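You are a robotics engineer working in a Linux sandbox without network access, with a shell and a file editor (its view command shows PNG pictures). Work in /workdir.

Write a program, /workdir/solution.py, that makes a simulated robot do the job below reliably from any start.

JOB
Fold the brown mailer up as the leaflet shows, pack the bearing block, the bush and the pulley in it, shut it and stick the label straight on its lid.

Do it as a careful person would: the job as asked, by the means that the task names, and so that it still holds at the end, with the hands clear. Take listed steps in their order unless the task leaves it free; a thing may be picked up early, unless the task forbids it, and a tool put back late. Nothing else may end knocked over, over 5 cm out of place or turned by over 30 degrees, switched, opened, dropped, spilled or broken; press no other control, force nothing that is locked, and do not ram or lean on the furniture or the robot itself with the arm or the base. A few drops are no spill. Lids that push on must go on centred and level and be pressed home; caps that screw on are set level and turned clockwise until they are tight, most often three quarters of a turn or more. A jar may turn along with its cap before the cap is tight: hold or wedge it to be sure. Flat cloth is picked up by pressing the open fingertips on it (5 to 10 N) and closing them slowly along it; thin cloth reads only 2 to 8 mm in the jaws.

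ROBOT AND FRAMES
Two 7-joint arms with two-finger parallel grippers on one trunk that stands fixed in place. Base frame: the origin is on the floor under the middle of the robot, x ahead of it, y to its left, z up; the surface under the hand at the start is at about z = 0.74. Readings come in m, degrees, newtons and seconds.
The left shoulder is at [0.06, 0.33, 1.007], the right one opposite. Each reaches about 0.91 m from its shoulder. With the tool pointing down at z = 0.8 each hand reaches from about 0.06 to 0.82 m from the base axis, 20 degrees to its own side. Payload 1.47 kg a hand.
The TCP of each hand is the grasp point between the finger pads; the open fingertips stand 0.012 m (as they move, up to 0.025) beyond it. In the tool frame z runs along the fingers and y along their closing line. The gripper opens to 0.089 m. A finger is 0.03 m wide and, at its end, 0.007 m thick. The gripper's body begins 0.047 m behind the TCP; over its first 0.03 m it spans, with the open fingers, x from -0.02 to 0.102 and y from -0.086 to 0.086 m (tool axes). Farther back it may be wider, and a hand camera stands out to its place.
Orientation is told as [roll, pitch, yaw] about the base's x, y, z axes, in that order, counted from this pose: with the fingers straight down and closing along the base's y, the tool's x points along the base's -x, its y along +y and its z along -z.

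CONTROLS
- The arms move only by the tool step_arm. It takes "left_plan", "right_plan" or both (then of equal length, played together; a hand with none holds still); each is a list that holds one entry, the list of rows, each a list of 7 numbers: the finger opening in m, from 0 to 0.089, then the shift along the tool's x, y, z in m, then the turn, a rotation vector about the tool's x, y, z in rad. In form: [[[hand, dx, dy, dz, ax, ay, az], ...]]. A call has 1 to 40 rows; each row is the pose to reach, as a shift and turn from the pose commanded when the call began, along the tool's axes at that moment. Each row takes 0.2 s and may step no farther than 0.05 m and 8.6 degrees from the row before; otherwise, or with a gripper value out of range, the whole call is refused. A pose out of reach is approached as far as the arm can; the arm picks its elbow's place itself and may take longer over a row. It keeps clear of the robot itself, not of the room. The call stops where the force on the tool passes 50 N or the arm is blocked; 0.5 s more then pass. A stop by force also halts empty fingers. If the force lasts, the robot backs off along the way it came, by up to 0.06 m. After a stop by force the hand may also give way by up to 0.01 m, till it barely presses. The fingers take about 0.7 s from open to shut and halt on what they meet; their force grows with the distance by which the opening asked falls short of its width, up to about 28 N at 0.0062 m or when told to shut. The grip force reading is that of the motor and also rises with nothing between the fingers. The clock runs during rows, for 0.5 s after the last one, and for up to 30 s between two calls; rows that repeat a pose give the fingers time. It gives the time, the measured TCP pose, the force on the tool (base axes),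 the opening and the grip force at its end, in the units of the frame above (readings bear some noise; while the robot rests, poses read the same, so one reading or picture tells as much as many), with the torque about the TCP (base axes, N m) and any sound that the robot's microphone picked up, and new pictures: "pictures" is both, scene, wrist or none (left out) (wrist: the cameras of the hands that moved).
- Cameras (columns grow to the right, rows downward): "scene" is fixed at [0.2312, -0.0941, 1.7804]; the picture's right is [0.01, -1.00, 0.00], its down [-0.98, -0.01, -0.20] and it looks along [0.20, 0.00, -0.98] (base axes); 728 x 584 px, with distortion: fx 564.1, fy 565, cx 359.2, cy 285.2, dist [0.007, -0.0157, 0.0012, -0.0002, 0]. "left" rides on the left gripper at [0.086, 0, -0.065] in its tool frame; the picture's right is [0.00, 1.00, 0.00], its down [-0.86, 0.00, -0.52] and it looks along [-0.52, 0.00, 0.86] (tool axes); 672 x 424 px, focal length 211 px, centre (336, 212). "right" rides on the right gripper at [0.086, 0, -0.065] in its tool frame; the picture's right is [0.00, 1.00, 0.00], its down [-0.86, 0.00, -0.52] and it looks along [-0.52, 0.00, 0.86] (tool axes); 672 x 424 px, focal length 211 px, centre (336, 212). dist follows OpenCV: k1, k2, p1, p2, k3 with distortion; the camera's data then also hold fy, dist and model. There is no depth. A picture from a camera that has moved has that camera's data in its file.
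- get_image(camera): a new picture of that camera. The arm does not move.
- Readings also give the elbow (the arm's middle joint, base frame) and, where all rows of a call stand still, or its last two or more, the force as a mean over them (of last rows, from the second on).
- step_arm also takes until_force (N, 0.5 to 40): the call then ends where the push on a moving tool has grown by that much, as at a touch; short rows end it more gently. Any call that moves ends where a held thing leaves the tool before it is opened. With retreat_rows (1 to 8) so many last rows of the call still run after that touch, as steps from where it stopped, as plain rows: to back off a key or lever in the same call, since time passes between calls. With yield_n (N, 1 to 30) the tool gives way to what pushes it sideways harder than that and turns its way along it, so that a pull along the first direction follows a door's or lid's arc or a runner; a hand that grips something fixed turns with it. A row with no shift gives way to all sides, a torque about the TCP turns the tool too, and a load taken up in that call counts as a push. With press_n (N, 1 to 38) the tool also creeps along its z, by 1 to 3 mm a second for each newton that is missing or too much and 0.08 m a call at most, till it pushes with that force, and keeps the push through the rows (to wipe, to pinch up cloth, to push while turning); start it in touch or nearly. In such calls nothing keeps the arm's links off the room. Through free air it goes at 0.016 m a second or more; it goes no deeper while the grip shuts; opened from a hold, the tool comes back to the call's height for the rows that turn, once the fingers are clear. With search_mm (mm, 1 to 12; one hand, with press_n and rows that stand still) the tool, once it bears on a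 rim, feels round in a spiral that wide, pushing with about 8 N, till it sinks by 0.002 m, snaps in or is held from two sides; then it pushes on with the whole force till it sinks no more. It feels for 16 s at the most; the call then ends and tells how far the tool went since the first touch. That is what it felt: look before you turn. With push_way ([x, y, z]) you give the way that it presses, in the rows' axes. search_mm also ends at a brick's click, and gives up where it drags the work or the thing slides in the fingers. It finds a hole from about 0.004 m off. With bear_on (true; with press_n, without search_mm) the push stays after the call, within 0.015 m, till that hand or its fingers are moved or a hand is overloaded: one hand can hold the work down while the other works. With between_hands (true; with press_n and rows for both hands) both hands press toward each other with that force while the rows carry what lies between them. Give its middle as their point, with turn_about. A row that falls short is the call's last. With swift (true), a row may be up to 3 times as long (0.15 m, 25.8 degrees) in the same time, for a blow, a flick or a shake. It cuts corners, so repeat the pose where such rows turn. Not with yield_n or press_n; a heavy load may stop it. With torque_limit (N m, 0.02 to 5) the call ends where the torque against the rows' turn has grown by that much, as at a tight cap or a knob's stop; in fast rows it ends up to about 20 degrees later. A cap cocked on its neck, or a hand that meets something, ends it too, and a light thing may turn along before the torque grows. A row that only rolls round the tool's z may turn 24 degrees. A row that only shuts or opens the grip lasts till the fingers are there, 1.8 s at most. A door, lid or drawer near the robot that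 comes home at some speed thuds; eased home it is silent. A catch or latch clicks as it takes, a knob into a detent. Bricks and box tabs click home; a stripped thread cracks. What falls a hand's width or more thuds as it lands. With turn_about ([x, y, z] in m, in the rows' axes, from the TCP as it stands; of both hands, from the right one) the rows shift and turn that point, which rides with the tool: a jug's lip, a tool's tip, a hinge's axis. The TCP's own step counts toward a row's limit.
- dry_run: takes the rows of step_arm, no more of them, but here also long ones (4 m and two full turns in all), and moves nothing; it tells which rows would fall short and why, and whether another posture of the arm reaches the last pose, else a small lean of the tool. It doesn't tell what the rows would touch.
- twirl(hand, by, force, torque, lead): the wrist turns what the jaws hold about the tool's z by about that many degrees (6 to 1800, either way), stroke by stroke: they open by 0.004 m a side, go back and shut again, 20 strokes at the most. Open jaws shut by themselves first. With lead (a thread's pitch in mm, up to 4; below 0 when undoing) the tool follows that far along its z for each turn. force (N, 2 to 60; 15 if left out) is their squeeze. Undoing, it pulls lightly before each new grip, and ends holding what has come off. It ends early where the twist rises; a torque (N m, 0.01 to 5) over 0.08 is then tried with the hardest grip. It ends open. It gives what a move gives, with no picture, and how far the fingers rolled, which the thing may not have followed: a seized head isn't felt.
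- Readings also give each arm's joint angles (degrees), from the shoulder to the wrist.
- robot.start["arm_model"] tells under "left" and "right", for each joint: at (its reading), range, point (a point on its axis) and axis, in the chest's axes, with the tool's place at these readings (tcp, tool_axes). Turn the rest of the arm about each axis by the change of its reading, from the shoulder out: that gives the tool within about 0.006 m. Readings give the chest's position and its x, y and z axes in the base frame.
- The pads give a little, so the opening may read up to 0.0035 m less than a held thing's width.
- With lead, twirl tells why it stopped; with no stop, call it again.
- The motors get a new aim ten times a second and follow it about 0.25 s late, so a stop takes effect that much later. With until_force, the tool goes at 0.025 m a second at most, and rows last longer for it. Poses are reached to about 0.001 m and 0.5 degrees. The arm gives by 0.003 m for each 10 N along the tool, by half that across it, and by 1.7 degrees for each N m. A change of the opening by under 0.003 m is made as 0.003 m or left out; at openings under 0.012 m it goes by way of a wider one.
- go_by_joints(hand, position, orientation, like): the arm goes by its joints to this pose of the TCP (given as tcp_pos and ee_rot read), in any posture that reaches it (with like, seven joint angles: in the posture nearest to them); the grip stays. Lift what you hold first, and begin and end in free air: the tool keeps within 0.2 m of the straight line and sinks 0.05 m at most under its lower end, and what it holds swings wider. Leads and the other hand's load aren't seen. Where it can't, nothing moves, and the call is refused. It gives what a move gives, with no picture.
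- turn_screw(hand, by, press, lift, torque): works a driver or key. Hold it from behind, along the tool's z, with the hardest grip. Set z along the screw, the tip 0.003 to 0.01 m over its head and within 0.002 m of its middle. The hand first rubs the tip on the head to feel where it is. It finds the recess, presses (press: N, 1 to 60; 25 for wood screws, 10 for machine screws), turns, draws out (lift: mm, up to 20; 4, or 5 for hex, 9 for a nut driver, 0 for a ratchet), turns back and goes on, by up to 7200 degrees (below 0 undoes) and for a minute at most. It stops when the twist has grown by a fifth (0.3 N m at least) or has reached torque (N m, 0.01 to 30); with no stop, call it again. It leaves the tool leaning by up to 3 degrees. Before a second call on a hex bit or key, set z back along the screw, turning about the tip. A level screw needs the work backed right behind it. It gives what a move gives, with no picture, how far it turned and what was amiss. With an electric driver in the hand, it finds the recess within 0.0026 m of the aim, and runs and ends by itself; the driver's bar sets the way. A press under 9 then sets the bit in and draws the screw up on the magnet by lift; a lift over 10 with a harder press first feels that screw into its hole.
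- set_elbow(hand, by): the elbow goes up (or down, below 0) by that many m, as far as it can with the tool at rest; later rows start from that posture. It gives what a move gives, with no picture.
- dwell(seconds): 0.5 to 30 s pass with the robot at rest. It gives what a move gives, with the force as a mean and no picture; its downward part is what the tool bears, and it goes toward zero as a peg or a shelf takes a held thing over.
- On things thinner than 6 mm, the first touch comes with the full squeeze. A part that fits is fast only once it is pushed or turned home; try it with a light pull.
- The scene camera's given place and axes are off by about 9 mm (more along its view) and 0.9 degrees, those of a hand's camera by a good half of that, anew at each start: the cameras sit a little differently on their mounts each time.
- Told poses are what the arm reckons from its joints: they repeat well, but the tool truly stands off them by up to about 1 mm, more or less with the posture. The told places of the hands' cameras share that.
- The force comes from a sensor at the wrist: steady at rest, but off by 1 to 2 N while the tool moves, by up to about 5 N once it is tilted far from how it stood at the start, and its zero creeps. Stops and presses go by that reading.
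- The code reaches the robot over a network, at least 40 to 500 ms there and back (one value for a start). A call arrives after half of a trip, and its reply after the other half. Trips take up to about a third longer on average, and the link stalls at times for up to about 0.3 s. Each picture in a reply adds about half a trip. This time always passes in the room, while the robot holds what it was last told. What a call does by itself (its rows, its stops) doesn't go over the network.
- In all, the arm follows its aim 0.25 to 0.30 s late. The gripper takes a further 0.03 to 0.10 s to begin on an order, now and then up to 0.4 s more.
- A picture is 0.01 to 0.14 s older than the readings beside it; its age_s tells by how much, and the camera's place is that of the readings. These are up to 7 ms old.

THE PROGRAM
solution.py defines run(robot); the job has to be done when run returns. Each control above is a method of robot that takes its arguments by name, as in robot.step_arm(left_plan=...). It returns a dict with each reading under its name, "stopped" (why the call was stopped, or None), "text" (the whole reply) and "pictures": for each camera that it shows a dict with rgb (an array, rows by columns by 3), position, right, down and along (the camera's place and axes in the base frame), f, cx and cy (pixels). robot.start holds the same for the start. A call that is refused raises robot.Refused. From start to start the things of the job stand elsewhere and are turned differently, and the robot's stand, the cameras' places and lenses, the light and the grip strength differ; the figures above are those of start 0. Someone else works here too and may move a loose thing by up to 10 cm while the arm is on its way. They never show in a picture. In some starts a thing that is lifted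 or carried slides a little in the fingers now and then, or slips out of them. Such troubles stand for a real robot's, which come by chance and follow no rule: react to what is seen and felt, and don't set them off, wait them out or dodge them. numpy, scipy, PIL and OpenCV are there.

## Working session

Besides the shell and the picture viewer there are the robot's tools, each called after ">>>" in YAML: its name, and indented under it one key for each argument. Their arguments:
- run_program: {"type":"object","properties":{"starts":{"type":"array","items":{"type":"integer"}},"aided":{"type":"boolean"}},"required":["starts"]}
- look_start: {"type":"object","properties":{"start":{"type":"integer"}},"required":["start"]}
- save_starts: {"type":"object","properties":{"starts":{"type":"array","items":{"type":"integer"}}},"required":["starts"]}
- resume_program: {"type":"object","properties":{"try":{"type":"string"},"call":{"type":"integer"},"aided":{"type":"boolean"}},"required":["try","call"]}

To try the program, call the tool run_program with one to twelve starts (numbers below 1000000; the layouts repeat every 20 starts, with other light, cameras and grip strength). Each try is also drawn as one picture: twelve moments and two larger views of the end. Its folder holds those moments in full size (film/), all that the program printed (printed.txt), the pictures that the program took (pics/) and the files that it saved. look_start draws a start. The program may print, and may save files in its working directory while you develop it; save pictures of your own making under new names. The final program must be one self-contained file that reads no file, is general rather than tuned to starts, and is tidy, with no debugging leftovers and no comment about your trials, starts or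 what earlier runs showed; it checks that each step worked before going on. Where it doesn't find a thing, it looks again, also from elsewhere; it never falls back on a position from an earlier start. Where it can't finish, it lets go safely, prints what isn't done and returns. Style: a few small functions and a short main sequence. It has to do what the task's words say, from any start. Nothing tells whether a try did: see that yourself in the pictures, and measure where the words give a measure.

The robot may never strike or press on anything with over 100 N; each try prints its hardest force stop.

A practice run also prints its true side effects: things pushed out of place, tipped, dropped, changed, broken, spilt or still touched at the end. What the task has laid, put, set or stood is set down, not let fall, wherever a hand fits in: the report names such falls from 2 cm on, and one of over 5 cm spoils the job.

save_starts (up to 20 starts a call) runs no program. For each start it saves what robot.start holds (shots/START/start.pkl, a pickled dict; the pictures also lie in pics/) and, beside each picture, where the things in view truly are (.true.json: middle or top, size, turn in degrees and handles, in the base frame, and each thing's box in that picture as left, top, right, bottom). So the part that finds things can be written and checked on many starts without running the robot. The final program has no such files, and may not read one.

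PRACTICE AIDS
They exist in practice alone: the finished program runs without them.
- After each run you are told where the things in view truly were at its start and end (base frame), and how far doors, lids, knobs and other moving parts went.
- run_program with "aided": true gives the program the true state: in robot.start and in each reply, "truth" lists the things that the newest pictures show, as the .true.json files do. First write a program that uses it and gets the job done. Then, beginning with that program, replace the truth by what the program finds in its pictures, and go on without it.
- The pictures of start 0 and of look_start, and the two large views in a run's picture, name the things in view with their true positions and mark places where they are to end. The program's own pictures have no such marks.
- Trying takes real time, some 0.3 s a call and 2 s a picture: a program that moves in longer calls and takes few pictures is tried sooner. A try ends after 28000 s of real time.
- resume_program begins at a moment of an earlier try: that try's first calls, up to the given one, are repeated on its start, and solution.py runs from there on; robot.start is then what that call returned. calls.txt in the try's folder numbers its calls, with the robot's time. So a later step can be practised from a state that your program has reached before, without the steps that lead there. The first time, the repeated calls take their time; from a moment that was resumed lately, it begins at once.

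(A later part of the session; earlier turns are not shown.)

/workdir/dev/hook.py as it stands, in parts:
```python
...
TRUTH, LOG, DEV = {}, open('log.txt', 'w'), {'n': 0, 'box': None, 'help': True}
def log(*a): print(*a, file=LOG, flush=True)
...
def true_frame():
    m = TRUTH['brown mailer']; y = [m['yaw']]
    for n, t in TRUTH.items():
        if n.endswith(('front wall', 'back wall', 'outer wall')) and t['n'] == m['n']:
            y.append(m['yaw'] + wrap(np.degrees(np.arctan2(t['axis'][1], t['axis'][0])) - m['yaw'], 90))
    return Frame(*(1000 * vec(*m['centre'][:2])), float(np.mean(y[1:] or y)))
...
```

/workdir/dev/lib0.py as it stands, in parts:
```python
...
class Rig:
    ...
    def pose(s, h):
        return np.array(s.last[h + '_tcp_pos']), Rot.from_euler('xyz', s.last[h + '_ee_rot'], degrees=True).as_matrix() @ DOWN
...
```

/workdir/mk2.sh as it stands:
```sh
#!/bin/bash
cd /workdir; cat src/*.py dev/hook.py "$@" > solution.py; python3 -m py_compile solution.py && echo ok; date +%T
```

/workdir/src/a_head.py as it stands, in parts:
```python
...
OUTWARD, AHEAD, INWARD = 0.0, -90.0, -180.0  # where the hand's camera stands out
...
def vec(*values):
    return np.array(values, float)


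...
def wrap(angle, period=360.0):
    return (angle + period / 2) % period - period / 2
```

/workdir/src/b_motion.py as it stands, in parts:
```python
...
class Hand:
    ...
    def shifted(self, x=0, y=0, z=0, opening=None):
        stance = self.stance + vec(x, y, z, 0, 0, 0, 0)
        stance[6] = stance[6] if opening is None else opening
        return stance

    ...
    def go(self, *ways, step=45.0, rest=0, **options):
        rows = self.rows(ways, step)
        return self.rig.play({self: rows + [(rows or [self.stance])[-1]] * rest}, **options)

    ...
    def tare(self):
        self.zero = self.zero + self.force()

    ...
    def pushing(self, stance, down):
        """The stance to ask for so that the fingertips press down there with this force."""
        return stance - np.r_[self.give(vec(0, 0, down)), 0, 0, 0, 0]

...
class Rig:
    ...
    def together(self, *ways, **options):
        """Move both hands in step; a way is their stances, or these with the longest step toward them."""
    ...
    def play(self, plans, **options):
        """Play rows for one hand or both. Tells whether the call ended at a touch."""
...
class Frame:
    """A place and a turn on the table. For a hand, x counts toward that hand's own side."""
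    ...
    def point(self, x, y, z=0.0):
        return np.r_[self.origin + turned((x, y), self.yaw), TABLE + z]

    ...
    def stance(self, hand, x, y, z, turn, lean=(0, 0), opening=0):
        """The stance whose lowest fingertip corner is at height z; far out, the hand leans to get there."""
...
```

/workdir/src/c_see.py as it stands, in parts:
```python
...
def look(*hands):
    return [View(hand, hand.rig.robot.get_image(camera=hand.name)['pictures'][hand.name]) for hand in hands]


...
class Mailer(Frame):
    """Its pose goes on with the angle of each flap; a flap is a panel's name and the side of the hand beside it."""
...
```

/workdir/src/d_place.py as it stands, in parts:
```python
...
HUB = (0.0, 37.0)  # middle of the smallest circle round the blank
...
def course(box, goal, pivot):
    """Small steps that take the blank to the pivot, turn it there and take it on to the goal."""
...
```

```bash
cd /workdir; sed -n '/=====/,$p' runs/072_start3/log.txt | cut -c1-210 | sed -n '1,200p' | grep -v PART | sed -n '18,90p'
```

```text
26 t=40 set_down<set_aside l tip [-441.    24.9] 23.1 err [-0.6  0.3 -0. ] F [0.1 0.1] 0.0 op 21.6 q3 -19 q7 -9 
27 t=42 back_off<stand_back l tip [-442.9   49.7] 99.5 err [-0.3 -0.1 -0.5] F [-0.1 -0.1] -0.4 op 21.6 q3 -19 q7 -7 
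28 t=45 stand_back<inspect l tip [-202.1   20.8] 170.1 err [-0.2  0.2  0.1] F [-0.1  0.1] 0.4 op 88.3 q3 1 q7 118 
28 t=45 stand_back<inspect r tip [-197.1   46.8] 170.0 err [ 0.2 -0.6  0. ] F [-0.4  0.1] -0.3 op 88.8 q3 -16 q7 105 
30 t=45 LOOK inspect<prepare [0.87, 0.92]  at [386. -68. -94.] tilt 0 err [-0.2 -0.3  0.2] 
31 t=50 pick<set_aside l tip [-188.3  189.7] 120.7 err [ 0.1 -0.3 -0.1] F [0.3 0.2] 0.0 op 88.3 q3 4 q7 23 
33 t=51 pick<set_aside l tip [-186.3  188. ] 26.4 err [-0.5 -0.3 -0.4] F [ 0.1 -0.1] -0.4 op 79.2 q3 2 q7 23 
34 t=53 pick<set_aside l tip [-185.8  188.1] 5.1 err [-0.  -0.2 -0.2] F [ 0.  -0.2] -0.6 op 79.2 q3 2 q7 23 
35 t=54 pick<set_aside l tip [-186.   187.9] 4.9 err [-0.2 -0.4 -0.4] F [0.1 0. ] -0.8 op 49.2 q3 2 q7 23 
36 t=55 pick<set_aside l tip [-185.7  187.7] 35.3 err [ 0.1 -0.6  0. ] F [0.1 0.1] -1.6 op 49.2 q3 2 q7 23 
37 t=58 set_aside<make_room l tip [-450.4  174.6] 35.8 err [0.1 0.  0. ] F [ 0.3 -0.1] -1.3 op 49.2 q3 -4 q7 -6 
38 t=59 set_down<set_aside l tip [-451.   174.5] 19.2 err [-0.5  0.  -0.1] F [ 0.2 -0.3] -1.2 op 49.2 q3 -4 q7 -6 
39 t=60 set_down<set_aside l tip [-450.6  174.6] 3.1 err [-0.1  0.1 -0.2] F [ 0.1 -0.1] -1.2 op 49.2 q3 -4 q7 -6 
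40 t=61 set_down<set_aside l tip [-450.4  174.8] 3.1 err [ 0.   0.3 -0.2] F [ 0.  -0.3] -0.4 op 56.4 q3 -4 q7 -6 
41 t=63 set_down<set_aside l tip [-450.3  174.5] 100.7 err [ 0.2  0.  -0.1] F [0.2 0. ] -0.4 op 56.4 q3 -4 q7 -5 
42 t=67 drag<slide l tip [-62.9 -41.4] 129.7 err [ 0.3 -0.9 -0.3] F [0.2 0. ] -0.3 op 0.0 q3 20 q7 96 
42 t=67 drag<slide r tip [-63.  114.1] 130.6 err [ 0.1 -0.4  0.6] F [0.3 0.2] 0.0 op 0.0 q3 -15 q7 -25 
43 t=67 LOOK confirm<drag [0.8]  at [386. -68. -94.] tilt 0 err [0.1 0.1 0.2] 
44 t=75 drag<slide l tip [-168.3  104.6] 129.7 err [-0.1 -0.5 -0.3] F [-0.1 -0.3] -1.2 op 0.0 q3 28 q7 -14 
44 t=75 drag<slide r tip [ 22.1 -32. ] 130.6 err [-0.2 -0.2  0.6] F [0.  0.3] 0.2 op 0.0 q3 -33 q7 95 
45 t=80 stand_back<inspect l tip [   7.5 -200.8] 169.8 err [ 0.2  0.1 -0.2] F [ 0.1 -0.1] -0.4 op 88.8 q3 18 q7 97 
45 t=80 stand_back<inspect r tip [ 46.6 195.9] 170.3 err [-0.4  0.5  0.3] F [-0.1  0.1] 0.3 op 88.8 q3 -39 q7 118 
47 t=80 LOOK inspect<prepare [0.88, 0.72]  at [ 375.    42.  -151.9] tilt 0 err [-0.1 -0.2 -0.3] 
48 t=85 drag<slide l tip [ 33.5 -57.5] 129.9 err [ 0.5 -0.1 -0.1] F [0.3 0.1] -0.1 op 0.0 q3 31 q7 82 
48 t=85 drag<slide r tip [ 32.7 131.4] 130.8 err [-0.3  0.   0.8] F [ 0.1 -0.3] -0.1 op 0.0 q3 -35 q7 -19 
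49 t=85 LOOK confirm<drag [0.81]  at [ 375.    42.  -151.9] tilt 0 err [-0.3  0.9 -0.1] 
50 t=88 drag<slide l tip [ 27.1 -60. ] 3.4 err [0. 0. 0.] F [-1.   0.2] 0.2 op 0.0 q3 34 q7 96 stopped in row 11 (left hand): the force on the tool passed its limit at 50 N (the readings are from after the stop
50 t=88 drag<slide r tip [ 38.  130.9] 3.4 err [-0.  0.  0.] F [ 0.8 -0.4] 0.0 op 0.0 q3 -29 q7 -29 stopped in row 11 (left hand): the force on the tool passed its limit at 50 N (the readings are from after the
51 t=90 back_off<stand_back r tip [ 36.1 131.5] 99.6 err [-1.5  0.6 -0.4] F [ 0.  -0.2] -0.3 op 0.0 q3 -34 q7 -21 
52 t=92 back_off<stand_back l tip [ 28.1 -59.5] 99.3 err [ 0.5 -0.1 -0.7] F [0.2 0.2] -0.2 op 0.0 q3 34 q7 82 
53 t=96 stand_back<inspect l tip [-132.9 -155. ] 169.0 err [ 0.1  0.8 -1. ] F [0.2 0.1] 0.0 op 88.8 q3 20 q7 98 
53 t=96 stand_back<inspect r tip [-55.8 197.7] 169.9 err [-1.   0.4 -0.1] F [-0.  0.] -0.3 op 88.8 q3 -38 q7 123 
55 t=96 LOOK inspect<prepare [0.88, 0.77]  at [ 384.    45.  -150.6] tilt 0 err [ 0.1 -0.3 -0.4] 
56 t=101 drag<slide l tip [ 27.9 -59.2] 129.3 err [ 0.9  0.1 -0.7] F [0. 0.] 0.1 op 0.0 q3 31 q7 78 
56 t=101 drag<slide r tip [ 26.  133.7] 129.6 err [-1.   0.4 -0.4] F [ 0.4 -0. ] -0.1 op 0.0 q3 -38 q7 -18 
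57 t=101 LOOK confirm<drag [0.81]  at [ 384.    45.  -150.6] tilt 0 err [-0.5  0.4 -0.2] 
58 t=104 drag<slide l tip [ 20.9 -59.7] 3.0 err [0. 0. 0.] F [-0.5 -0.1] 0.2 op 0.0 q3 33 q7 91 stopped in row 11 (left hand): the force on the tool passed its limit at 50 N (the readings are from after the sto
58 t=104 drag<slide r tip [ 31.8 134.8] 3.4 err [-0.  0.  0.] F [-0.3  0.2] 1.0 op 0.0 q3 -31 q7 -28 stopped in row 11 (left hand): the force on the tool passed its limit at 50 N (the readings are from after th
59 t=106 back_off<stand_back l tip [ 21.1 -59.4] 99.4 err [ 0.8  0.4 -0.6] F [0.2 0.4] -0.4 op 0.0 q3 33 q7 78 
60 t=107 back_off<stand_back r tip [ 31.5 135.7] 99.4 err [-0.4  0.5 -0.6] F [-0.  -0.1] -0.3 op 0.0 q3 -36 q7 -20 
61 t=112 stand_back<inspect l tip [-127.4 -157.5] 170.2 err [ 0.9 -0.   0.2] F [0.4 0. ] -0.1 op 88.8 q3 22 q7 98 
61 t=112 stand_back<inspect r tip [-67.2 191.8] 169.9 err [-0.6 -0.1 -0.1] F [ 0.1 -0.3] 0.0 op 88.8 q3 -41 q7 125 
63 t=112 LOOK inspect<prepare [0.88, 0.79]  at [ 392.    48.  -150.6] tilt 0 err [-0.5 -0.1 -0.3] 
64 t=117 drag<slide l tip [ 27.7 -58.8] 129.2 err [ 0.9  0.5 -0.8] F [-0.3 -0.1] 0.2 op 0.0 q3 32 q7 78 
64 t=117 drag<slide r tip [ 26.5 133.5] 130.1 err [-0.3  0.1  0.1] F [0.1 0. ] 0.1 op 0.0 q3 -41 q7 -20 
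65 t=117 LOOK confirm<drag [0.81]  at [ 392.    48.  -150.6] tilt 0 err [-0.8  0.2 -0.1] 
66 t=120 drag<slide l tip [ 24.7 -60.4] 2.7 err [0. 0. 0.] F [-0.7 -0.6] 2.7 op 0.0 q3 34 q7 92 stopped in row 10 (left hand): the force on the tool passed its limit at 50 N (the readings are from after the sto
66 t=120 drag<slide r tip [ 27.8 133.6] 3.2 err [-0.  0.  0.] F [-0.3  0.2] 0.4 op 0.0 q3 -33 q7 -29 stopped in row 10 (left hand): the force on the tool passed its limit at 50 N (the readings are from after th
67 t=122 back_off<stand_back r tip [ 27.4 133.7] 99.6 err [-0.2  0.1 -0.4] F [-0.  -0.1] 0.0 op 0.0 q3 -39 q7 -22 
68 t=123 back_off<stand_back l tip [ 24.6 -59.6] 100.7 err [-0.2  0.3  0.7] F [-0.6  0.2] 0.2 op 0.0 q3 34 q7 78 
69 t=128 stand_back<inspect l tip [-121.4 -161.2] 169.4 err [ 0.  -0.  -0.6] F [-0.4  0.1] 0.2 op 88.8 q3 22 q7 96 
69 t=128 stand_back<inspect r tip [-73.6 188.6] 169.8 err [ 0.4  0.8 -0.2] F [-0.2  0.1] 0.1 op 88.8 q3 -44 q7 126 
71 t=128 LOOK inspect<prepare [0.89, 0.78]  at [ 398.    51.  -150.1] tilt 0 err [ 0.2  0.2 -0. ] 
  File "solution.py", line 1301, in insist
    return _insist(rig, box, what, *rest)
  File "solution.py", line 586, in insist
    raise Trouble(f'could not {what}')
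<run_path>.Trouble: could not slide the blank into place

steps intplac@6 end@71
label [162.9 383.9] yaw 41 [0.815, 0.816]
```

View /workdir/runs/072_start3/film.png

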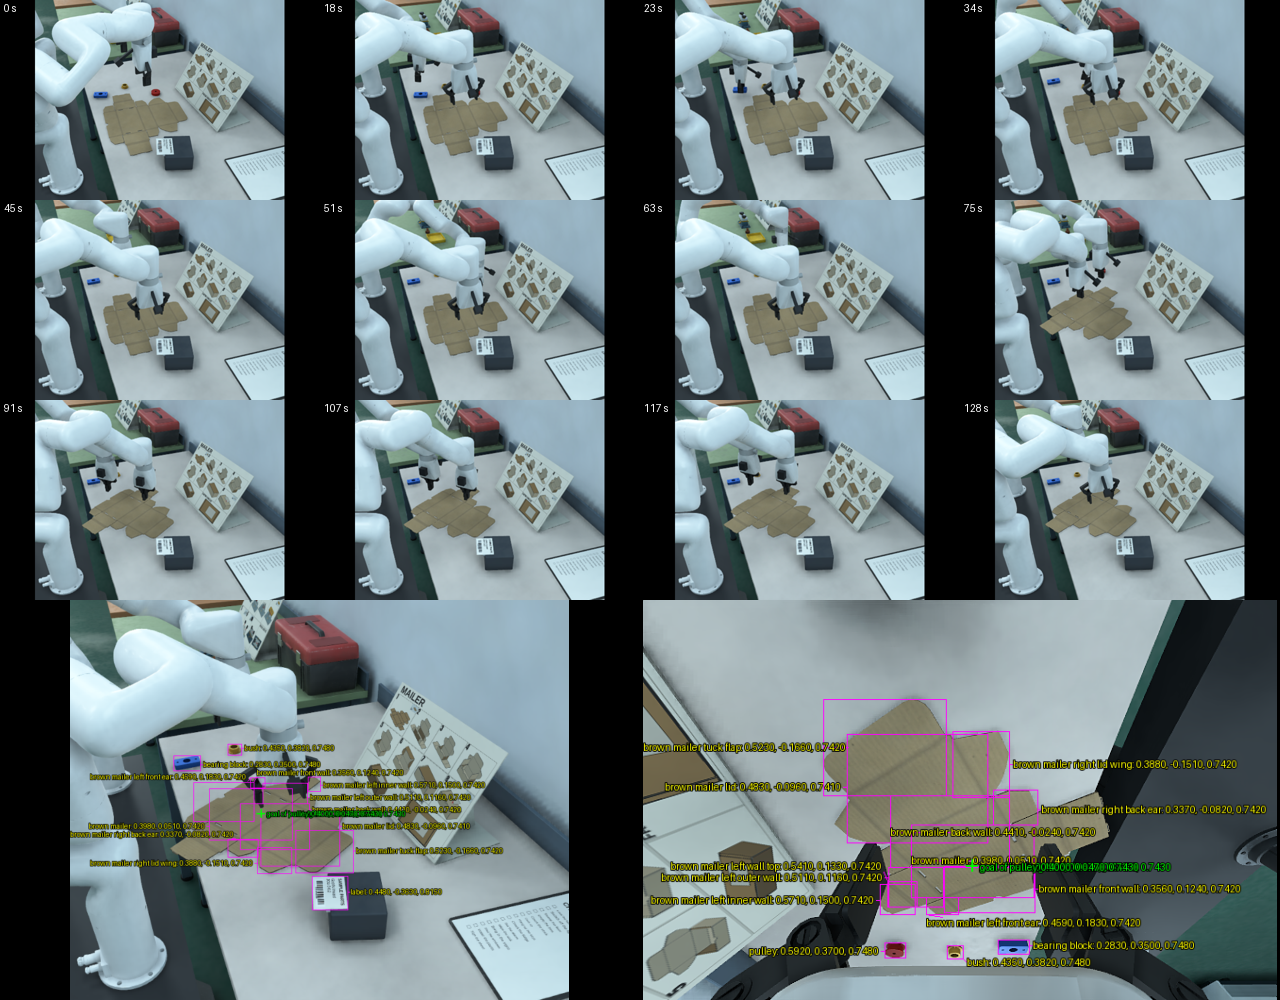

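```bash
cd /workdir; cat > dev/x1.py <<'E'
def _run(robot):
    rig = Rig(robot)
    look(*rig.hands)
    t = true_frame(); box = Mailer(*t.pose); DEV['box'] = Frame(0, 0, 0)
    rig.left.stance[3] = wrap(rig.left.stance[3] - 180) + 180 if rig.left.stance[3] < 0 else rig.left.stance[3]
    steps = course(box, Frame(470, 20, 90), vec(429, 20))
    steps = [step for step in steps if abs(step.yaw - box.yaw) < 95]
    def stances(step, z, force=0):
        grip = Frame(*step.point(*HUB)[:2], 90 + step.yaw - (steps[0].yaw + steps[-1].yaw) / 2)
        return {hand: hand.pushing(grip.stance(hand, 100, 0, z, AHEAD), force) for hand in rig.hands}
    print([h.stance for h in rig.hands], stances(box, 12).values())
    for h in rig.hands: h.stance[3] = stances(box, 12)[h][3] + wrap(h.stance[3] - stances(box, 12)[h][3])
    rig.together(stances(box, 12))
    rig.together((stances(box, 3, 9), 5))
    for step in steps[:9]:
        rig.play({h: [s] for h, s in stances(step, 3, 9).items()})
        log('want', step.pose[:3], [s for s in stances(step, 3, 9).values()])
    look(*rig.hands); log(true_frame().pose)
E
./mk2.sh dev/x1.py; grep -n "drag\|LOOK" runs/072_start16/log.txt | head -20 | cut -c1-200
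```

```text
ok
11:38:16
22:18 t=36 drag<slide l tip [91.3 -1.4] 130.2 err [-0.8  0.7  0.2] F [ 0.1 -0.1] -0.1 op 0.0 q3 -19 q7 53 
23:18 t=36 drag<slide r tip [92.4 76. ] 130.3 err [ 0.3 -0.1  0.3] F [-0.2 -0.2] 0.0 op 0.0 q3 24 q7 10 
24:19 t=36 LOOK confirm<drag [0.84]  at [513.   27.  136.2] tilt 0 err [ 0.3  0.7 -0.2] 
25:20 t=42 drag<slide l tip [102.5 -25.4] 2.7 err [0. 0. 0.] F [0.  0.3] 2.9 op 0.0 q3 -12 q7 6 stopped in row 21 (left hand): the force on the tool passed its limit at 50 N (the readings are from aft
26:20 t=42 drag<slide r tip [ -7.5 151.7] 2.8 err [-0.  0.  0.] F [-0.1 -0.2] 0.4 op 0.0 q3 18 q7 61 stopped in row 21 (left hand): the force on the tool passed its limit at 50 N (the readings are fro
31:25 t=49 LOOK inspect<prepare [0.85, 0.73]  at [465.   28.  114.3] tilt 0 err [-0.4  0.7 -0.1] 
32:26 t=54 drag<slide l tip [97.2 16.4] 129.5 err [-0.6  0.3 -0.5] F [-0.4 -0.2] -0.3 op 0.0 q3 -11 q7 46 
33:26 t=54 drag<slide r tip [98.2 58.1] 130.2 err [0.4 0.2 0.2] F [ 0.5 -0.1] 0.0 op 0.0 q3 20 q7 21 
34:27 t=54 LOOK confirm<drag [0.75]  at [465.   28.  114.3] tilt 0 err [ 0.1  1.4 -0.1] 
35:28 t=60 drag<slide l tip [ 85.1 -27. ] 130.1 err [-0.2  0.5  0.1] F [-0.  -0.1] -0.6 op 0.0 q3 -11 q7 16 
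36:28 t=60 drag<slide r tip [76.3 90.2] 130.1 err [ 0.1 -0.4  0.1] F [ 0.6 -0.3] 0.4 op 0.0 q3 17 q7 47 
39:31 t=64 LOOK inspect<prepare [0.84, 0.83]  at [469.   22.   97.5] tilt 0 err [ 0.1  0.7 -0.2] 
40:32 t=69 drag<slide l tip [99.1 30.9] 129.6 err [-0.7  0.3 -0.4] F [-0.  -0.1] 0.2 op 0.0 q3 -8 q7 34 
41:32 t=69 drag<slide r tip [99.7 42.9] 129.8 err [-0.1 -0.5 -0.2] F [0. 0.] -0.1 op 0.0 q3 17 q7 30 
42:33 t=69 LOOK confirm<drag [0.8]  at [469.   22.   97.5] tilt 0 err [ 0.5  1.  -0.3] 
43:34 t=74 drag<slide l tip [99.1 16.4] 129.8 err [ 0.1  0.  -0.2] F [ 0.  -0.4] 0.1 op 0.0 q3 -11 q7 26 
44:34 t=74 drag<slide r tip [97.2 53.9] 129.8 err [-0.2  0.1 -0.2] F [-0.5 -0.1] -0.4 op 0.0 q3 16 q7 38 
47:37 t=77 LOOK inspect<prepare [0.84, 0.87]  at [471.   19.   92.3] tilt 0 err [ 0.2  0.4 -0.1] 
53:42 t=87 LOOK confirm<hold [0.86]  at [471.   19.   92.3] tilt 0 err [ 0.3  0.7 -0.2] 
66:56 t=113 LOOK confirm<hold [0.81]  at [472.   19.   92.3] tilt 0 err [-0.2  0.4  0.1] bw=23/24
```

>>> resume_program:
  try: "072_start3"
  call: 49
  aided: true

```text
start 3: the program ran to its end; ended at 90 s after 6 calls; force stops 1, the hardest at 50 N; side effects: ship box is still touched; ship box front is still touched; ship box lid is still touched; picture: runs/073_start3/film.png
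truly, at the start (base frame, m): brown mailer middle [0.386, -0.068, 0.741], turned -94.0 degrees; bearing block middle [0.295, 0.192, 0.748], turned 160.0 degrees; brown mailer inside top [0.39, -0.068, 0.743], turned -94.0 degrees; bush middle [0.443, 0.233, 0.748], turned -167.0 degrees; pulley middle [0.587, 0.106, 0.748], turned 22.0 degrees; label middle [0.448, -0.363, 0.815], turned -109.0 degrees; brown mailer left inner wall middle [0.399, 0.131, 0.741], turned to 0.0 degrees (shut 90.0, open 0.0); brown mailer left wall top middle [0.397, 0.097, 0.741], turned to 0.0 degrees (shut 90.0, open 0.0); brown mailer left outer wall middle [0.394, 0.062, 0.741], turned to -0.0 degrees (shut 90.0, open 0.0); brown mailer right back ear middle [0.462, -0.192, 0.741], turned to 0.0 degrees (shut 90.0, open 0.0); brown mailer right outer wall middle [0.377, -0.198, 0.741], turned to -0.0 degrees (shut 90.0, open 0.0); brown mailer right wall top middle [0.375, -0.232, 0.741], turned to 0.0 degrees (shut 90.0, open 0.0); brown mailer left back ear middle [0.478, 0.045, 0.741], turned to 0.0 degrees (shut 90.0, open 0.0); brown mailer right inner wall middle [0.373, -0.266, 0.741], turned to 0.0 degrees (shut 90.0, open 0.0); brown mailer left front ear middle [0.31, 0.056, 0.741], turned to -0.0 degrees (shut 90.0, open 0.0); brown mailer right lid wing middle [0.548, -0.189, 0.741], turned to 0.0 degrees (shut 90.0, open 0.0)
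truly, at the end (base frame, m): brown mailer middle [0.382, 0.043, 0.742], turned -151.0 degrees; bearing block middle [0.283, 0.35, 0.748], turned 180.0 degrees; brown mailer inside top [0.384, 0.04, 0.743], turned -151.0 degrees; bush middle [0.435, 0.382, 0.748], turned -162.0 degrees; label middle [0.448, -0.363, 0.815], turned -109.0 degrees; brown mailer front wall middle [0.342, 0.118, 0.742], turned to 0.0 degrees (shut 90.0, open 0.0); brown mailer lid middle [0.463, -0.105, 0.741], turned to 0.1 degrees (shut 90.0, open 0.0); brown mailer back wall middle [0.423, -0.032, 0.742], turned to -0.1 degrees (shut 90.0, open 0.0); brown mailer left lid wing middle [0.56, -0.053, 0.742], turned to 0.4 degrees (shut 90.0, open 0.0); brown mailer right front ear middle [0.238, 0.06, 0.742], turned to 0.1 degrees (shut 90.0, open 0.0); brown mailer left back ear middle [0.527, 0.026, 0.742], turned to 0.5 degrees (shut 90.0, open 0.0); brown mailer right outer wall middle [0.268, -0.019, 0.742], turned to 0.1 degrees (shut 90.0, open 0.0); brown mailer tuck flap middle [0.502, -0.176, 0.742], turned to 0.2 degrees (shut 90.0, open 0.0); brown mailer right wall top middle [0.238, -0.036, 0.742], turned to -0.0 degrees (shut 90.0, open 0.0); brown mailer right lid wing middle [0.367, -0.158, 0.742], turned to 0.4 degrees (shut 90.0, open 0.0); brown mailer left front ear middle [0.446, 0.174, 0.742], turned to 0.2 degrees (shut 90.0, open 0.0)
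truly, parts that move: brown mailer left inner wall turns from 90 (shut) to 0 (open) degrees: 0 at the start, 0 to 0.1 on the way, 0.1 at the end; brown mailer left wall top turns from 90 (shut) to 0 (open) degrees: 0 at the start, 0 to 1.1 on the way, 1.1 at the end; brown mailer left outer wall turns from 90 (shut) to 0 (open) degrees: -0 at the start, -0 to -0 on the way, -0 at the end; brown mailer right back ear turns from 90 (shut) to 0 (open) degrees: 0 at the start, 0 to 0.5 on the way, 0.5 at the end; brown mailer right outer wall turns from 90 (shut) to 0 (open) degrees: -0 at the start, -0 to 0.1 on the way, 0.1 at the end; brown mailer right wall top turns from 90 (shut) to 0 (open) degrees: 0 at the start, 0 to 0 on the way, -0 at the end; brown mailer left back ear turns from 90 (shut) to 0 (open) degrees: 0 at the start, 0 to 0.5 on the way, 0.5 at the end; brown mailer right inner wall turns from 90 (shut) to 0 (open) degrees: 0 at the start, 0 to 0 on the way, 0 at the end
solution.py:293: RuntimeWarning: divide by zero encountered in divide
  self.light = rgb[..., 2] / hand.white[2]
solution.py:293: RuntimeWarning: invalid value encountered in divide
  self.light = rgb[..., 2] / hand.white[2]
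solution.py:294: RuntimeWarning: divide by zero encountered in divide
  red, green, blue = np.log(cv2.GaussianBlur(rgb / hand.white, (0, 0), 0.8) + 0.03).transpose(2, 0, 1)
solution.py:294: RuntimeWarning: invalid value encountered in divide
  red, green, blue = np.log(cv2.GaussianBlur(rgb / hand.white, (0, 0), 0.8) + 0.03).transpose(2, 0, 1)
solution.py:295: RuntimeWarning: invalid value encountered in subtract
  warm, yellow = red - green, green - blue
[array([318.3,  77.7, 869.9, 227.2,  -0. ,  -0. ,   0. ]), array([ 465.2,  -58.7,  870.7, -132.9,    0. ,   -0.4,    0. ])] dict_values([array([319. ,  77.3, 752. , 227.2,   0. ,   0. ,   0. ]), array([ 465.9,  -58.5,  752. , -132.8,    0. ,    0. ,    0. ])])
    try: return _play(self, plans, **kw)
                ~~~~~^^^^^^^^^^^^^^^^^^^
  File "solution.py", line 224, in play
    raise Trouble('the arm was stopped: ' + stopped)
<run_path>.Trouble: the arm was stopped: stopped in row 1 (left hand): the force on the tool passed its limit at 50 N (the readings are from after the stop); the commanded pose is now the measured one

steps  end@6
label [136.5 388. ] yaw 42 [0.815, 0.816]
```

```bash
cd /workdir; cat runs/073*/log.txt | cut -c1-220
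```

```text
3 t=87 _run<run l tip [319.4  77.2] 12.7 err [ 0.4 -0.1  0.7] F [ 0.2 -0.1] 0.2 op 0.0 q3 35 q7 95 
3 t=87 _run<run r tip [-466.3  -59. ] 11.7 err [-0.4 -0.4 -0.3] F [-0.  -0.2] 0.0 op 0.0 q3 -30 q7 -28 
4 t=88 _run<run l tip [317.9  78.5] 2.4 err [ 0.6 -0.4  3.8] F [-2.9  3.4] 12.2 op 0.0 q3 34 q7 97 
4 t=88 _run<run r tip [-465.   -59.6] 2.8 err [-1.8  0.7  5.8] F [ 2.  -2.6] 11.7 op 0.0 q3 -29 q7 -28 
5 t=89 _run<run l tip [317.9  78.5] 2.4 err [ 0.6 -0.4  3.8] F [-3.   3.6] 12.5 op 0.0 q3 34 q7 97 
5 t=89 _run<run r tip [-465.   -59.6] 2.8 err [-1.8  0.7  5.7] F [ 2.1 -2.6] 11.8 op 0.0 q3 -29 q7 -28 
want [ 375.    42.  -151.9] [array([317.3,  78.9, 738.6, 227.2,   0. ,   0. ,   0. ]), array([ 463.2,  -60.3,  737.1, -132.8,    0. ,    0. ,    0. ])]
6 t=90 _run<run l tip [324.5  80.8] 2.5 err [0. 0. 0.] F [0.2 0. ] 0.6 op 0.0 q3 34 q7 96 stopped in row 1 (left hand): the force on the tool passed its limit at 50 N (the readings are from after the stop); the commanded
6 t=90 _run<run r tip [-472.3  -57.2] 3.1 err [-0.  0.  0.] F [-0.1 -0.2] 0.7 op 0.0 q3 -29 q7 -29 stopped in row 1 (left hand): the force on the tool passed its limit at 50 N (the readings are from after the stop); the 
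    try: return _play(self, plans, **kw)
                ~~~~~^^^^^^^^^^^^^^^^^^^
  File "solution.py", line 224, in play
    raise Trouble('the arm was stopped: ' + stopped)
<run_path>.Trouble: the arm was stopped: stopped in row 1 (left hand): the force on the tool passed its limit at 50 N (the readings are from after the stop); the commanded pose is now the measured one

steps  end@6
label [136.5 388. ] yaw 42 [0.815, 0.816]
```

```bash
cd /workdir; ls old/src0 old/dev0; grep -n "def " old/src0/*.py | cut -c1-120 | head -60; cat dev/m1.py; grep -n "shove\|LOOK" runs/071_start16/log.txt | head -20 | cut -c1-200
```

```text
old/dev0:
e1.py
e10.py
e2.py
e3.py
e4.py
e5.py
e5b.py
e6.py
e7.py
e8.py
e9.py
gripview.py
kin.py
lib0.py
lid.py
m1.py
m2.py
m3.py
m4.py
pack.py
rectlib.py
side.py
trace.py

old/src0:
a_head.py
b_motion.py
d_place.py
e_fold.py
old/src0/a_head.py:24:def vec(*values):
old/src0/a_head.py:28:def heading(angle):
old/src0/a_head.py:32:def rotation(axis, angle):
old/src0/a_head.py:36:def turned(xy, angle):
old/src0/a_head.py:40:def wrap(angle, period=360.0):
old/src0/b_motion.py:3:def tip_length(opening):
old/src0/b_motion.py:8:def tool_pose(stance):
old/src0/b_motion.py:14:def natural_joints(side, stance):
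old/src0/b_motion.py:22:def row_count(change, step):
old/src0/b_motion.py:31:    def __init__(self, rig, name):
old/src0/b_motion.py:40:    def measured(self):
old/src0/b_motion.py:50:    def resync(self):
old/src0/b_motion.py:53:    def force(self):
old/src0/b_motion.py:57:    def opening(self):
old/src0/b_motion.py:60:    def shifted(self, x=0, y=0, z=0, opening=None):
old/src0/b_motion.py:65:    def rows(self, ways, step=45.0):
old/src0/b_motion.py:74:    def go(self, *ways, step=45.0, rest=0, **options):
old/src0/b_motion.py:78:    def jump(self, stance):
old/src0/b_motion.py:87:    def give(self, force):
old/src0/b_motion.py:94:    def tare(self):
old/src0/b_motion.py:97:    def bear(self, force, within):
old/src0/b_motion.py:105:    def ease(self, height):
old/src0/b_motion.py:112:    def __init__(self, robot):
old/src0/b_motion.py:116:    def other(self, hand):
old/src0/b_motion.py:119:    def together(self, ways, **options):
old/src0/b_motion.py:128:    def play(self, plans, **options):
old/src0/b_motion.py:165:    def __init__(self, x, y, yaw):
old/src0/b_motion.py:168:    def point(self, x, y, z=0.0):
old/src0/b_motion.py:171:    def direction(self, hand, x, y):
old/src0/b_motion.py:174:    def stance(self, hand, x, y, z, turn, lean=(0, 0), opening=0):
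old/src0/d_place.py:8:def course(box, goal, pivot):
old/src0/d_place.py:19:def in_corners(rig, box, flip, slant, gap=0.0, z=0.0):
old/src0/d_place.py:25:def shove(rig, box, goal, pivot):
old/src0/d_place.py:29:    def scope(grip):
old/src0/e_fold.py:5:def hold(hand, box, x, y, turn, lean, opening, force, brace=(0, 0)):
old/src0/e_fold.py:14:def pry(hand, box, edge, hinge, force, angle, turn, lean=(0, 0)):
old/src0/e_fold.py:20:    def stance(lift, out=0.0, up=0.0):
old/src0/e_fold.py:24:    def push(lift):
old/src0/e_fold.py:39:def swing(length, angle):
old/src0/e_fold.py:48:def sweep(hand, box, way, x, length, start, end, lean, dwell=2):
old/src0/e_fold.py:50:    def stance(angle, out=0.0, up=0.0):
old/src0/e_fold.py:61:def fold_ear(hand, box, way, end=145):
old/src0/e_fold.py:63:    def stance(angle, out=0.0, up=0.0):
def stand_walls(rig, box, W, H):
    hold(H, box, -15, 90, OUTWARD, (8, 6), 16, 30, (0, 3))
    W.go(box.stance(W, 120, -130, 130, OUTWARD))
    box = peek(rig, W.name, 'held')
    pry(W, box, (32, -117), (32, 54), 8, 72, OUTWARD)
    W.go(box.stance(W, 150, -100, 190, OUTWARD))
    H.ease(90)
    hold(H, box, -8, 30, OUTWARD, (8, 5), 10, 35, (0, 7))
    box = peek(rig, W.name, 'held')
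    pry(W, box, (32, -117), (32, -54), 15, 68, OUTWARD)
    sweep(W, box, -1, 72, 63, 20, 145, (12, 0))
    box = peek(rig, W.name, 'front done')
    W.go(box.stance(W, 200, -60, 130, OUTWARD), box.stance(W, 200, 200, 130, OUTWARD))
    H.ease(90)
    hold(H, box, 185, 0, OUTWARD, (8, 0), 40, 25)
    sweep(W, box, 1, 110, 158, 16, 150, (10, 0))
    W.go(box.stance(W, 240, 60, 190, OUTWARD))
    box = peek(rig, W.name, 'back done')
    H.ease(110)
    H.go(box.stance(H, 185, -20, 130, AHEAD))
    return box
def run(robot):
    rig = Rig(robot); L, R = rig.left, rig.right; note(robot.start)
    box = true_frame(); goal = Frame(480, 25, 90)
    rig.together([({h: np.r_[h.stance[:3], -h.side * 180, h.stance[4:]] for h in rig.hands}, 45)])
    shove(rig, box, goal, (443, 25))
    box = peek(rig, 'right', 'shoved')
    rig.together([({h: box.stance(h, 200, -30, 150, OUTWARD) for h in rig.hands}, 45)])
    box = stand_walls(rig, box, R, L)
    hold(L, box, 45, 0, AHEAD, (8, 0), 20, 30)
    box = peek(rig, 'left', 'held')
    R.go(box.stance(R, 200, -60, 110, OUTWARD, (30, 0)))
    fold_ear(R, box, -1, 150); peek(rig, 'right', 'front ear')
    fold_ear(R, box, 1, 150); peek(rig, 'right', 'back ear')
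    R.go(box.stance(R, 240, 0, 100, AHEAD))
    box = peek(rig, 'left', 'held')
    pry(R, box, (229.5, 0), (98.3, 0), 6, 62, AHEAD)
    peek(rig, 'right', 'pried')
22:18 t=39 shove<slide l tip [164. -83.] 130.3 err [-0.5  0.   0.3] F [ 0.3 -0.1] -0.1 op 0.0 q3 -21 q7 66 
23:18 t=39 shove<slide r tip [164.1  83.1] 130.0 err [-0.4  0.1 -0. ] F [ 0.  -0.1] 0.2 op 0.0 q3 23 q7 -20 
24:19 t=39 LOOK confirm<shove [0.89]  at [513.   27.  136.2] tilt 0 err [ 0.1  0.4 -0.1] 
25:20 t=46 shove<slide l tip [  79.1 -132.7] 129.3 err [-0.2 -0.6 -0.7] F [ 0.2 -0.1] 0.1 op 0.0 q3 -14 q7 15 
26:20 t=46 shove<slide r tip [ 28.9 203.2] 130.4 err [-0.5  0.1  0.4] F [ 0.1 -0.4] 0.0 op 0.0 q3 18 q7 26 
29:23 t=50 LOOK inspect<prepare [0.86, 0.86]  at [468.   35.  103.3] tilt 0 err [-0.3  0.5 -0.1] 
30:24 t=55 shove<slide l tip [164.2  82.2] 130.0 err [-0.3 -0.8 -0. ] F [-0.1 -0.1] -0.1 op 0.0 q3 -18 q7 49 
31:24 t=55 shove<slide r tip [164.3 -82.9] 129.8 err [-0.2  0.1 -0.2] F [0.3 0.1] -0.1 op 0.0 q3 28 q7 19 
32:25 t=55 LOOK confirm<shove [0.72]  at [468.   35.  103.3] tilt 0 err [-0.3  1.6 -0.2] 
33:26 t=61 shove<slide l tip [155.3  38.5] 129.8 err [-0.4 -0.6 -0.2] F [-0.1  0.1] -0.2 op 0.0 q3 -21 q7 30 
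34:26 t=61 shove<slide r tip [187.8 -38.4] 129.9 err [-0.3  0.2 -0.1] F [-0.1 -0.1] -0.7 op 0.0 q3 25 q7 27 
37:29 t=64 LOOK inspect<prepare [0.86, 0.86]  at [469.   18.   89.4] tilt 0 err [-0.3  0.4  0.2] 
42:33 t=72 LOOK confirm<hold [0.86]  at [469.   18.   89.4] tilt 0 err [-0.2  0.5  0.1] 
55:47 t=95 LOOK inspect<stand_walls [0.32, 0.42]  at [466.  19.  90.] tilt 24 err [-0.8 -1.3 -0.1] bw=-1/-99
60:52 t=104 LOOK confirm<hold [0.3]  at [466.  19.  90.] tilt 23 err [-1.2 -0.   0.1] bw=-2/23
71:64 t=122 LOOK inspect<stand_walls [0.32, 0.4]  at [465.   19.   90.6] tilt 23 err [ 0.  -1.1 -0.1] bw=-1/-99
76:69 t=132 LOOK confirm<hold [0.34]  at [465.   19.   90.6] tilt 23 err [-1.1 -0.2 -0.1] bw=-2/23
87:81 t=150 LOOK inspect<stand_walls [0.39, 0.38]  at [465.   20.   90.6] tilt 23 err [-0.4 -0.7  0.3] bw=-1/-99
92:86 t=160 LOOK confirm<hold [0.38]  at [465.   20.   90.9] tilt 22 err [-1.1  0.2  0. ] bw=-2/22
103:98 t=179 LOOK inspect<stand_walls [0.37, 0.34]  at [464.   20.   91.2] tilt 23 err [-0.4 -1.  -0. ] bw=-1/-99
```

```bash
cd /workdir; cat > dev/x1.py <<'E'
def _run(robot):
    rig = Rig(robot); L, R = rig.hands
    DEV['box'] = Frame(0, 0, 0)
    def truth():
        robot.get_image(camera='left'); log('   true', true_frame().pose)
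    truth(); box = Mailer(*true_frame().pose)
    L.stance[3] = wrap(L.stance[3] - 180) + 180; R.stance[3] = wrap(R.stance[3] + 180) - 180
    L.go(L.shifted(z=40, y=80))
    R.go(R.shifted(z=-120), rest=2); R.tare()
    R.go(R.shifted(z=-11), step=4, rest=2)
    for d in ((0, 0), (2.2, -3.3), (2.2, -3.3), (2.2, -3.3), (2.2, -3.3), (-2.2, 3.3), (-2.2, 3.3), (-2.2, 3.3), (-2.2, 3.3)):
        R.go(R.shifted(*d), rest=2)
    truth()
    for d in [(3.3, 2.2)] * 6 + [(-3.3, -2.2)] * 6:
        R.go(R.shifted(*d), rest=2)
    truth()
    R.go(R.shifted(z=60))
    box = Mailer(*true_frame().pose)
    S = lambda y, z: box.stance(R, -0, y, z, AHEAD + 60)
    p = lambda y, z: np.r_[box.point(0, y, z), R.stance[3:]]
    R.go(p(310, 60), p(310, 10), (p(310, 0.5), 4), rest=2); R.tare()
    for y in (300, 296, 292, 288, 284, 280, 270):
        R.go(p(y, 0.5), rest=2)
    truth()
    R.go(R.shifted(z=60))
E
./mk2.sh dev/x1.py
```

```text
ok
11:42:21
```

>>> resume_program:
  try: "072_start3"
  call: 49
  aided: true

```text
start 3: the program ran to its end; ended at 129 s after 38 calls; force stops 0; side effects: none; picture: runs/074_start3/film.png
truly, at the start (base frame, m): brown mailer middle [0.386, -0.068, 0.741], turned -94.0 degrees; bearing block middle [0.295, 0.192, 0.748], turned 160.0 degrees; brown mailer inside top [0.39, -0.068, 0.743], turned -94.0 degrees; bush middle [0.443, 0.233, 0.748], turned -167.0 degrees; pulley middle [0.587, 0.106, 0.748], turned 22.0 degrees; label middle [0.448, -0.363, 0.815], turned -109.0 degrees; brown mailer left inner wall middle [0.399, 0.131, 0.741], turned to 0.0 degrees (shut 90.0, open 0.0); brown mailer left wall top middle [0.397, 0.097, 0.741], turned to 0.0 degrees (shut 90.0, open 0.0); brown mailer left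 outer wall middle [0.394, 0.062, 0.741], turned to -0.0 degrees (shut 90.0, open 0.0); brown mailer right back ear middle [0.462, -0.192, 0.741], turned to 0.0 degrees (shut 90.0, open 0.0); brown mailer right outer wall middle [0.377, -0.198, 0.741], turned to -0.0 degrees (shut 90.0, open 0.0); brown mailer right wall top middle [0.375, -0.232, 0.741], turned to 0.0 degrees (shut 90.0, open 0.0); brown mailer left back ear middle [0.478, 0.045, 0.741], turned to 0.0 degrees (shut 90.0, open 0.0); brown mailer right inner wall middle [0.373, -0.266, 0.741], turned to 0.0 degrees (shut 90.0, open 0.0); brown mailer left front ear middle [0.31, 0.056, 0.741], turned to -0.0 degrees (shut 90.0, open 0.0); brown mailer right lid wing middle [0.548, -0.189, 0.741], turned to 0.0 degrees (shut 90.0, open 0.0)
truly, at the end (base frame, m): brown mailer middle [0.376, 0.053, 0.742], turned -152.0 degrees; bearing block middle [0.283, 0.35, 0.748], turned 180.0 degrees; brown mailer inside top [0.378, 0.049, 0.743], turned -152.0 degrees; bush middle [0.435, 0.382, 0.748], turned -162.0 degrees; label middle [0.448, -0.363, 0.815], turned -109.0 degrees; brown mailer tuck flap middle [0.492, -0.168, 0.742], turned to -0.2 degrees (shut 90.0, open 0.0); brown mailer lid middle [0.455, -0.097, 0.742], turned to 0.1 degrees (shut 90.0, open 0.0); brown mailer right lid wing middle [0.357, -0.149, 0.742], turned to 0.4 degrees (shut 90.0, open 0.0); brown mailer left lid wing middle [0.552, -0.046, 0.742], turned to 0.4 degrees (shut 90.0, open 0.0); label feeder middle [0.496, -0.379, 0.777], turned -109.0 degrees; brown mailer front wall middle [0.336, 0.128, 0.742], turned to 0.2 degrees (shut 90.0, open 0.0); brown mailer back wall middle [0.416, -0.023, 0.742], turned to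 -0.0 degrees (shut 90.0, open 0.0); brown mailer right front ear middle [0.232, 0.072, 0.742], turned to 0.1 degrees (shut 90.0, open 0.0); brown mailer left front ear middle [0.442, 0.182, 0.742], turned to 0.2 degrees (shut 90.0, open 0.0); brown mailer right back ear middle [0.31, -0.077, 0.742], turned to 0.5 degrees (shut 90.0, open 0.0); brown mailer left back ear middle [0.52, 0.034, 0.742], turned to 0.4 degrees (shut 90.0, open 0.0)
truly, parts that move: brown mailer left inner wall turns from 90 (shut) to 0 (open) degrees: 0 at the start, 0 to 0 on the way, 0 at the end; brown mailer left wall top turns from 90 (shut) to 0 (open) degrees: 0 at the start, 0 to 1.1 on the way, 0.9 at the end; brown mailer left outer wall turns from 90 (shut) to 0 (open) degrees: -0 at the start, -0 to -0 on the way, -0 at the end; brown mailer right back ear turns from 90 (shut) to 0 (open) degrees: 0 at the start, 0 to 0.5 on the way, 0.5 at the end; brown mailer right outer wall turns from 90 (shut) to 0 (open) degrees: -0 at the start, -0 to 0.1 on the way, 0.1 at the end; brown mailer right wall top turns from 90 (shut) to 0 (open) degrees: 0 at the start, 0 to 0 on the way, -0 at the end; brown mailer left back ear turns from 90 (shut) to 0 (open) degrees: 0 at the start, 0 to 0.5 on the way, 0.4 at the end; brown mailer right inner wall turns from 90 (shut) to 0 (open) degrees: 0 at the start, 0 to 0 on the way, 0 at the end
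steps  end@38
label [132.5 400.9] yaw 43 [0.815, 0.816]
```

```bash
cd /workdir; cat runs/074*/log.txt | cut -c1-120
```

```text
   true [ 375.    42.  -151.9]
2 t=86 _run<run l tip [318.3 157.5] 170.2 err [-0.1 -0.2  0.4] F [-0.1 -0.1] -0.4 op 0.0 q3 21 q7 70 
3 t=88 _run<run r tip [-465.7  -59.2] 11.0 err [-0.2 -0.7  0.3] F [-0.5 -0. ] -0.6 op 0.0 q3 -30 q7 -28 
4 t=90 _run<run r tip [-465.5  -58.9] 2.8 err [-0.  -0.4  3.1] F [ 2.8 -1.8] 8.0 op 0.0 q3 -29 q7 -29 
5 t=91 _run<run r tip [-465.5  -58.9] 2.8 err [-0.  -0.4  3.1] F [ 2.8 -1.8] 8.1 op 0.0 q3 -29 q7 -29 
6 t=92 _run<run r tip [-467.6  -60.8] 3.1 err [0.1 1.  3.4] F [2.  1.2] 6.5 op 0.0 q3 -29 q7 -29 
7 t=93 _run<run r tip [-470.3  -64.4] 3.0 err [-0.4  0.7  3.3] F [2.2 1.2] 7.0 op 0.0 q3 -29 q7 -30 
8 t=94 _run<run r tip [-472.4  -67.4] 2.9 err [-0.3  1.   3.2] F [1.8 1.8] 6.6 op 0.0 q3 -29 q7 -30 
9 t=96 _run<run r tip [-474.5  -70.7] 2.9 err [-0.2  1.   3.2] F [2.  1.8] 7.0 op 0.0 q3 -29 q7 -31 
10 t=97 _run<run r tip [-474.4  -70.7] 2.9 err [-2.3 -2.2  3.2] F [-0.5 -2.8] 7.2 op 0.0 q3 -29 q7 -30 
11 t=98 _run<run r tip [-471.9  -66.6] 2.8 err [-2.  -1.5  3.1] F [-0.2 -2.3] 7.6 op 0.0 q3 -29 q7 -30 
12 t=99 _run<run r tip [-469.7  -64.6] 3.0 err [-2.  -2.7  3.3] F [-0.7 -2.9] 7.4 op 0.0 q3 -29 q7 -29 
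13 t=100 _run<run r tip [-467.7  -60.4] 2.9 err [-2.2 -1.9  3.2] F [-1.5 -2.5] 7.2 op 0.0 q3 -29 q7 -28 
   true [ 378.    41.  -151.9]
15 t=102 _run<run r tip [-469.5  -57.7] 2.9 err [-0.7 -1.4  3.2] F [ 2.1 -2.8] 8.3 op 0.0 q3 -29 q7 -28 
16 t=103 _run<run r tip [-472.2  -55.5] 2.7 err [-0.1 -1.4  3. ] F [ 2.8 -2.1] 8.7 op 0.0 q3 -28 q7 -28 
17 t=104 _run<run r tip [-475.4  -53.1] 2.9 err [-0.  -1.2  3.2] F [ 3.1 -2.1] 8.9 op 0.0 q3 -28 q7 -29 
18 t=105 _run<run r tip [-478.8  -50.8] 3.0 err [-0.1 -1.1  3.3] F [ 3.  -2.4] 8.7 op 0.0 q3 -28 q7 -29 
19 t=106 _run<run r tip [-482.3  -48.5] 2.9 err [-0.3 -1.   3.2] F [ 3.1 -2.4] 8.7 op 0.0 q3 -28 q7 -29 
20 t=108 _run<run r tip [-485.5  -46.4] 3.0 err [-0.2 -1.1  3.3] F [ 3.3 -2.4] 9.2 op 0.0 q3 -28 q7 -29 
21 t=109 _run<run r tip [-484.5  -47. ] 3.0 err [-2.5  0.5  3.3] F [-1.5  0.6] 6.1 op 0.0 q3 -28 q7 -29 
22 t=110 _run<run r tip [-481.1  -49.2] 3.1 err [-2.4  0.5  3.4] F [-1.7  0.8] 6.1 op 0.0 q3 -28 q7 -28 
23 t=111 _run<run r tip [-477.5  -51. ] 2.9 err [-2.1  0.9  3.2] F [-1.6  0.9] 6.0 op 0.0 q3 -28 q7 -28 
24 t=112 _run<run r tip [-473.9  -53.4] 3.4 err [-1.8  0.7  3.7] F [-1.2  0.8] 6.5 op 0.0 q3 -28 q7 -28 
25 t=114 _run<run r tip [-471.   -55.3] 3.0 err [-2.2  1.   3.3] F [-1.1  1.1] 6.1 op 0.0 q3 -28 q7 -28 
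26 t=115 _run<run r tip [-467.7  -57.6] 3.0 err [-2.2  0.9  3.3] F [-1.7  1. ] 6.5 op 0.0 q3 -28 q7 -28 
   true [ 381.    45.  -152.7]
28 t=116 _run<run r tip [-465.3  -59.3] 59.5 err [ 0.2 -0.8 -0.2] F [ 0.4 -0.2] 0.3 op 0.0 q3 -34 q7 -24 
29 t=119 _run<run r tip [-522.5 -232.2] 1.8 err [-0.2 -0.8  1.3] F [ 0.3 -0.4] 0.4 op 0.0 q3 -34 q7 -53 
30 t=120 _run<run r tip [-517.8 -223.8] 1.8 err [-0.1 -1.3  1.3] F [0.1 0. ] -0.1 op 0.0 q3 -34 q7 -52 
31 t=122 _run<run r tip [-515.8 -219.7] 1.8 err [ 0.1 -0.8  1.3] F [ 0.2 -0.1] 0.0 op 0.0 q3 -34 q7 -51 
32 t=123 _run<run r tip [-514.1 -215.5] 1.7 err [-0.1 -0.1  1.2] F [ 0.2 -0. ] 0.0 op 0.0 q3 -34 q7 -50 
33 t=124 _run<run r tip [-512.2 -212.6] 1.7 err [ 0.  -0.8  1.2] F [ 0.2 -0.3] 0.1 op 0.0 q3 -34 q7 -50 
34 t=125 _run<run r tip [-511.1 -209.2] 2.7 err [-0.7 -0.9  2.2] F [-0.5 -1. ] 2.8 op 0.0 q3 -34 q7 -49 
35 t=126 _run<run r tip [-509.1 -205.1] 2.8 err [-0.5 -0.4  2.3] F [-0.6 -1.1] 2.9 op 0.0 q3 -34 q7 -49 
36 t=128 _run<run r tip [-504.8 -196.7] 3.1 err [-0.8 -0.9  2.6] F [-0.  -1.8] 4.5 op 0.0 q3 -34 q7 -47 
   true [ 376.    52.  -151.9]
38 t=129 _run<run r tip [-504.2 -196.1] 61.4 err [-0.3 -0.3  0.9] F [-0.1  0.5] 0.2 op 0.0 q3 -39 q7 -40 
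steps  end@38
label [132.5 400.9] yaw 43 [0.815, 0.816]
```

```bash
cd /workdir; cat > dev/x1.py <<'E'
def _run(robot):
    rig = Rig(robot); L, R = rig.hands
    DEV['box'] = Frame(0, 0, 0)
    def truth():
        robot.get_image(camera='left'); log('   true', true_frame().pose)
    truth(); box = Mailer(*true_frame().pose)
    L.stance[3] = wrap(L.stance[3] - 180) + 180; R.stance[3] = wrap(R.stance[3] + 180) - 180
    steps = course(box, Frame(470, 20, 90), vec(429, 20))
    steps = [step for step in steps if abs(step.yaw - box.yaw) < 95]
    def stances(step, z, force=0):
        grip = Frame(*step.point(*HUB)[:2], 90 + step.yaw - (steps[0].yaw + steps[-1].yaw) / 2)
        return {hand: hand.pushing(grip.stance(hand, 100, 0, z, AHEAD), force) for hand in rig.hands}
    rig.together(stances(box, 12))
    rig.together((stances(box, 3, 6), 5))
    for i in range(0, len(steps), 3):
        rig.together(*[(stances(step, 3, 6), 4.6) for step in steps[i:i + 3]])
        log('want', steps[i:i + 3][-1].pose[:3]); truth()
    rig.together(stances(steps[-1], 100))
E
./mk2.sh dev/x1.py
```

```text
ok
11:44:10
```

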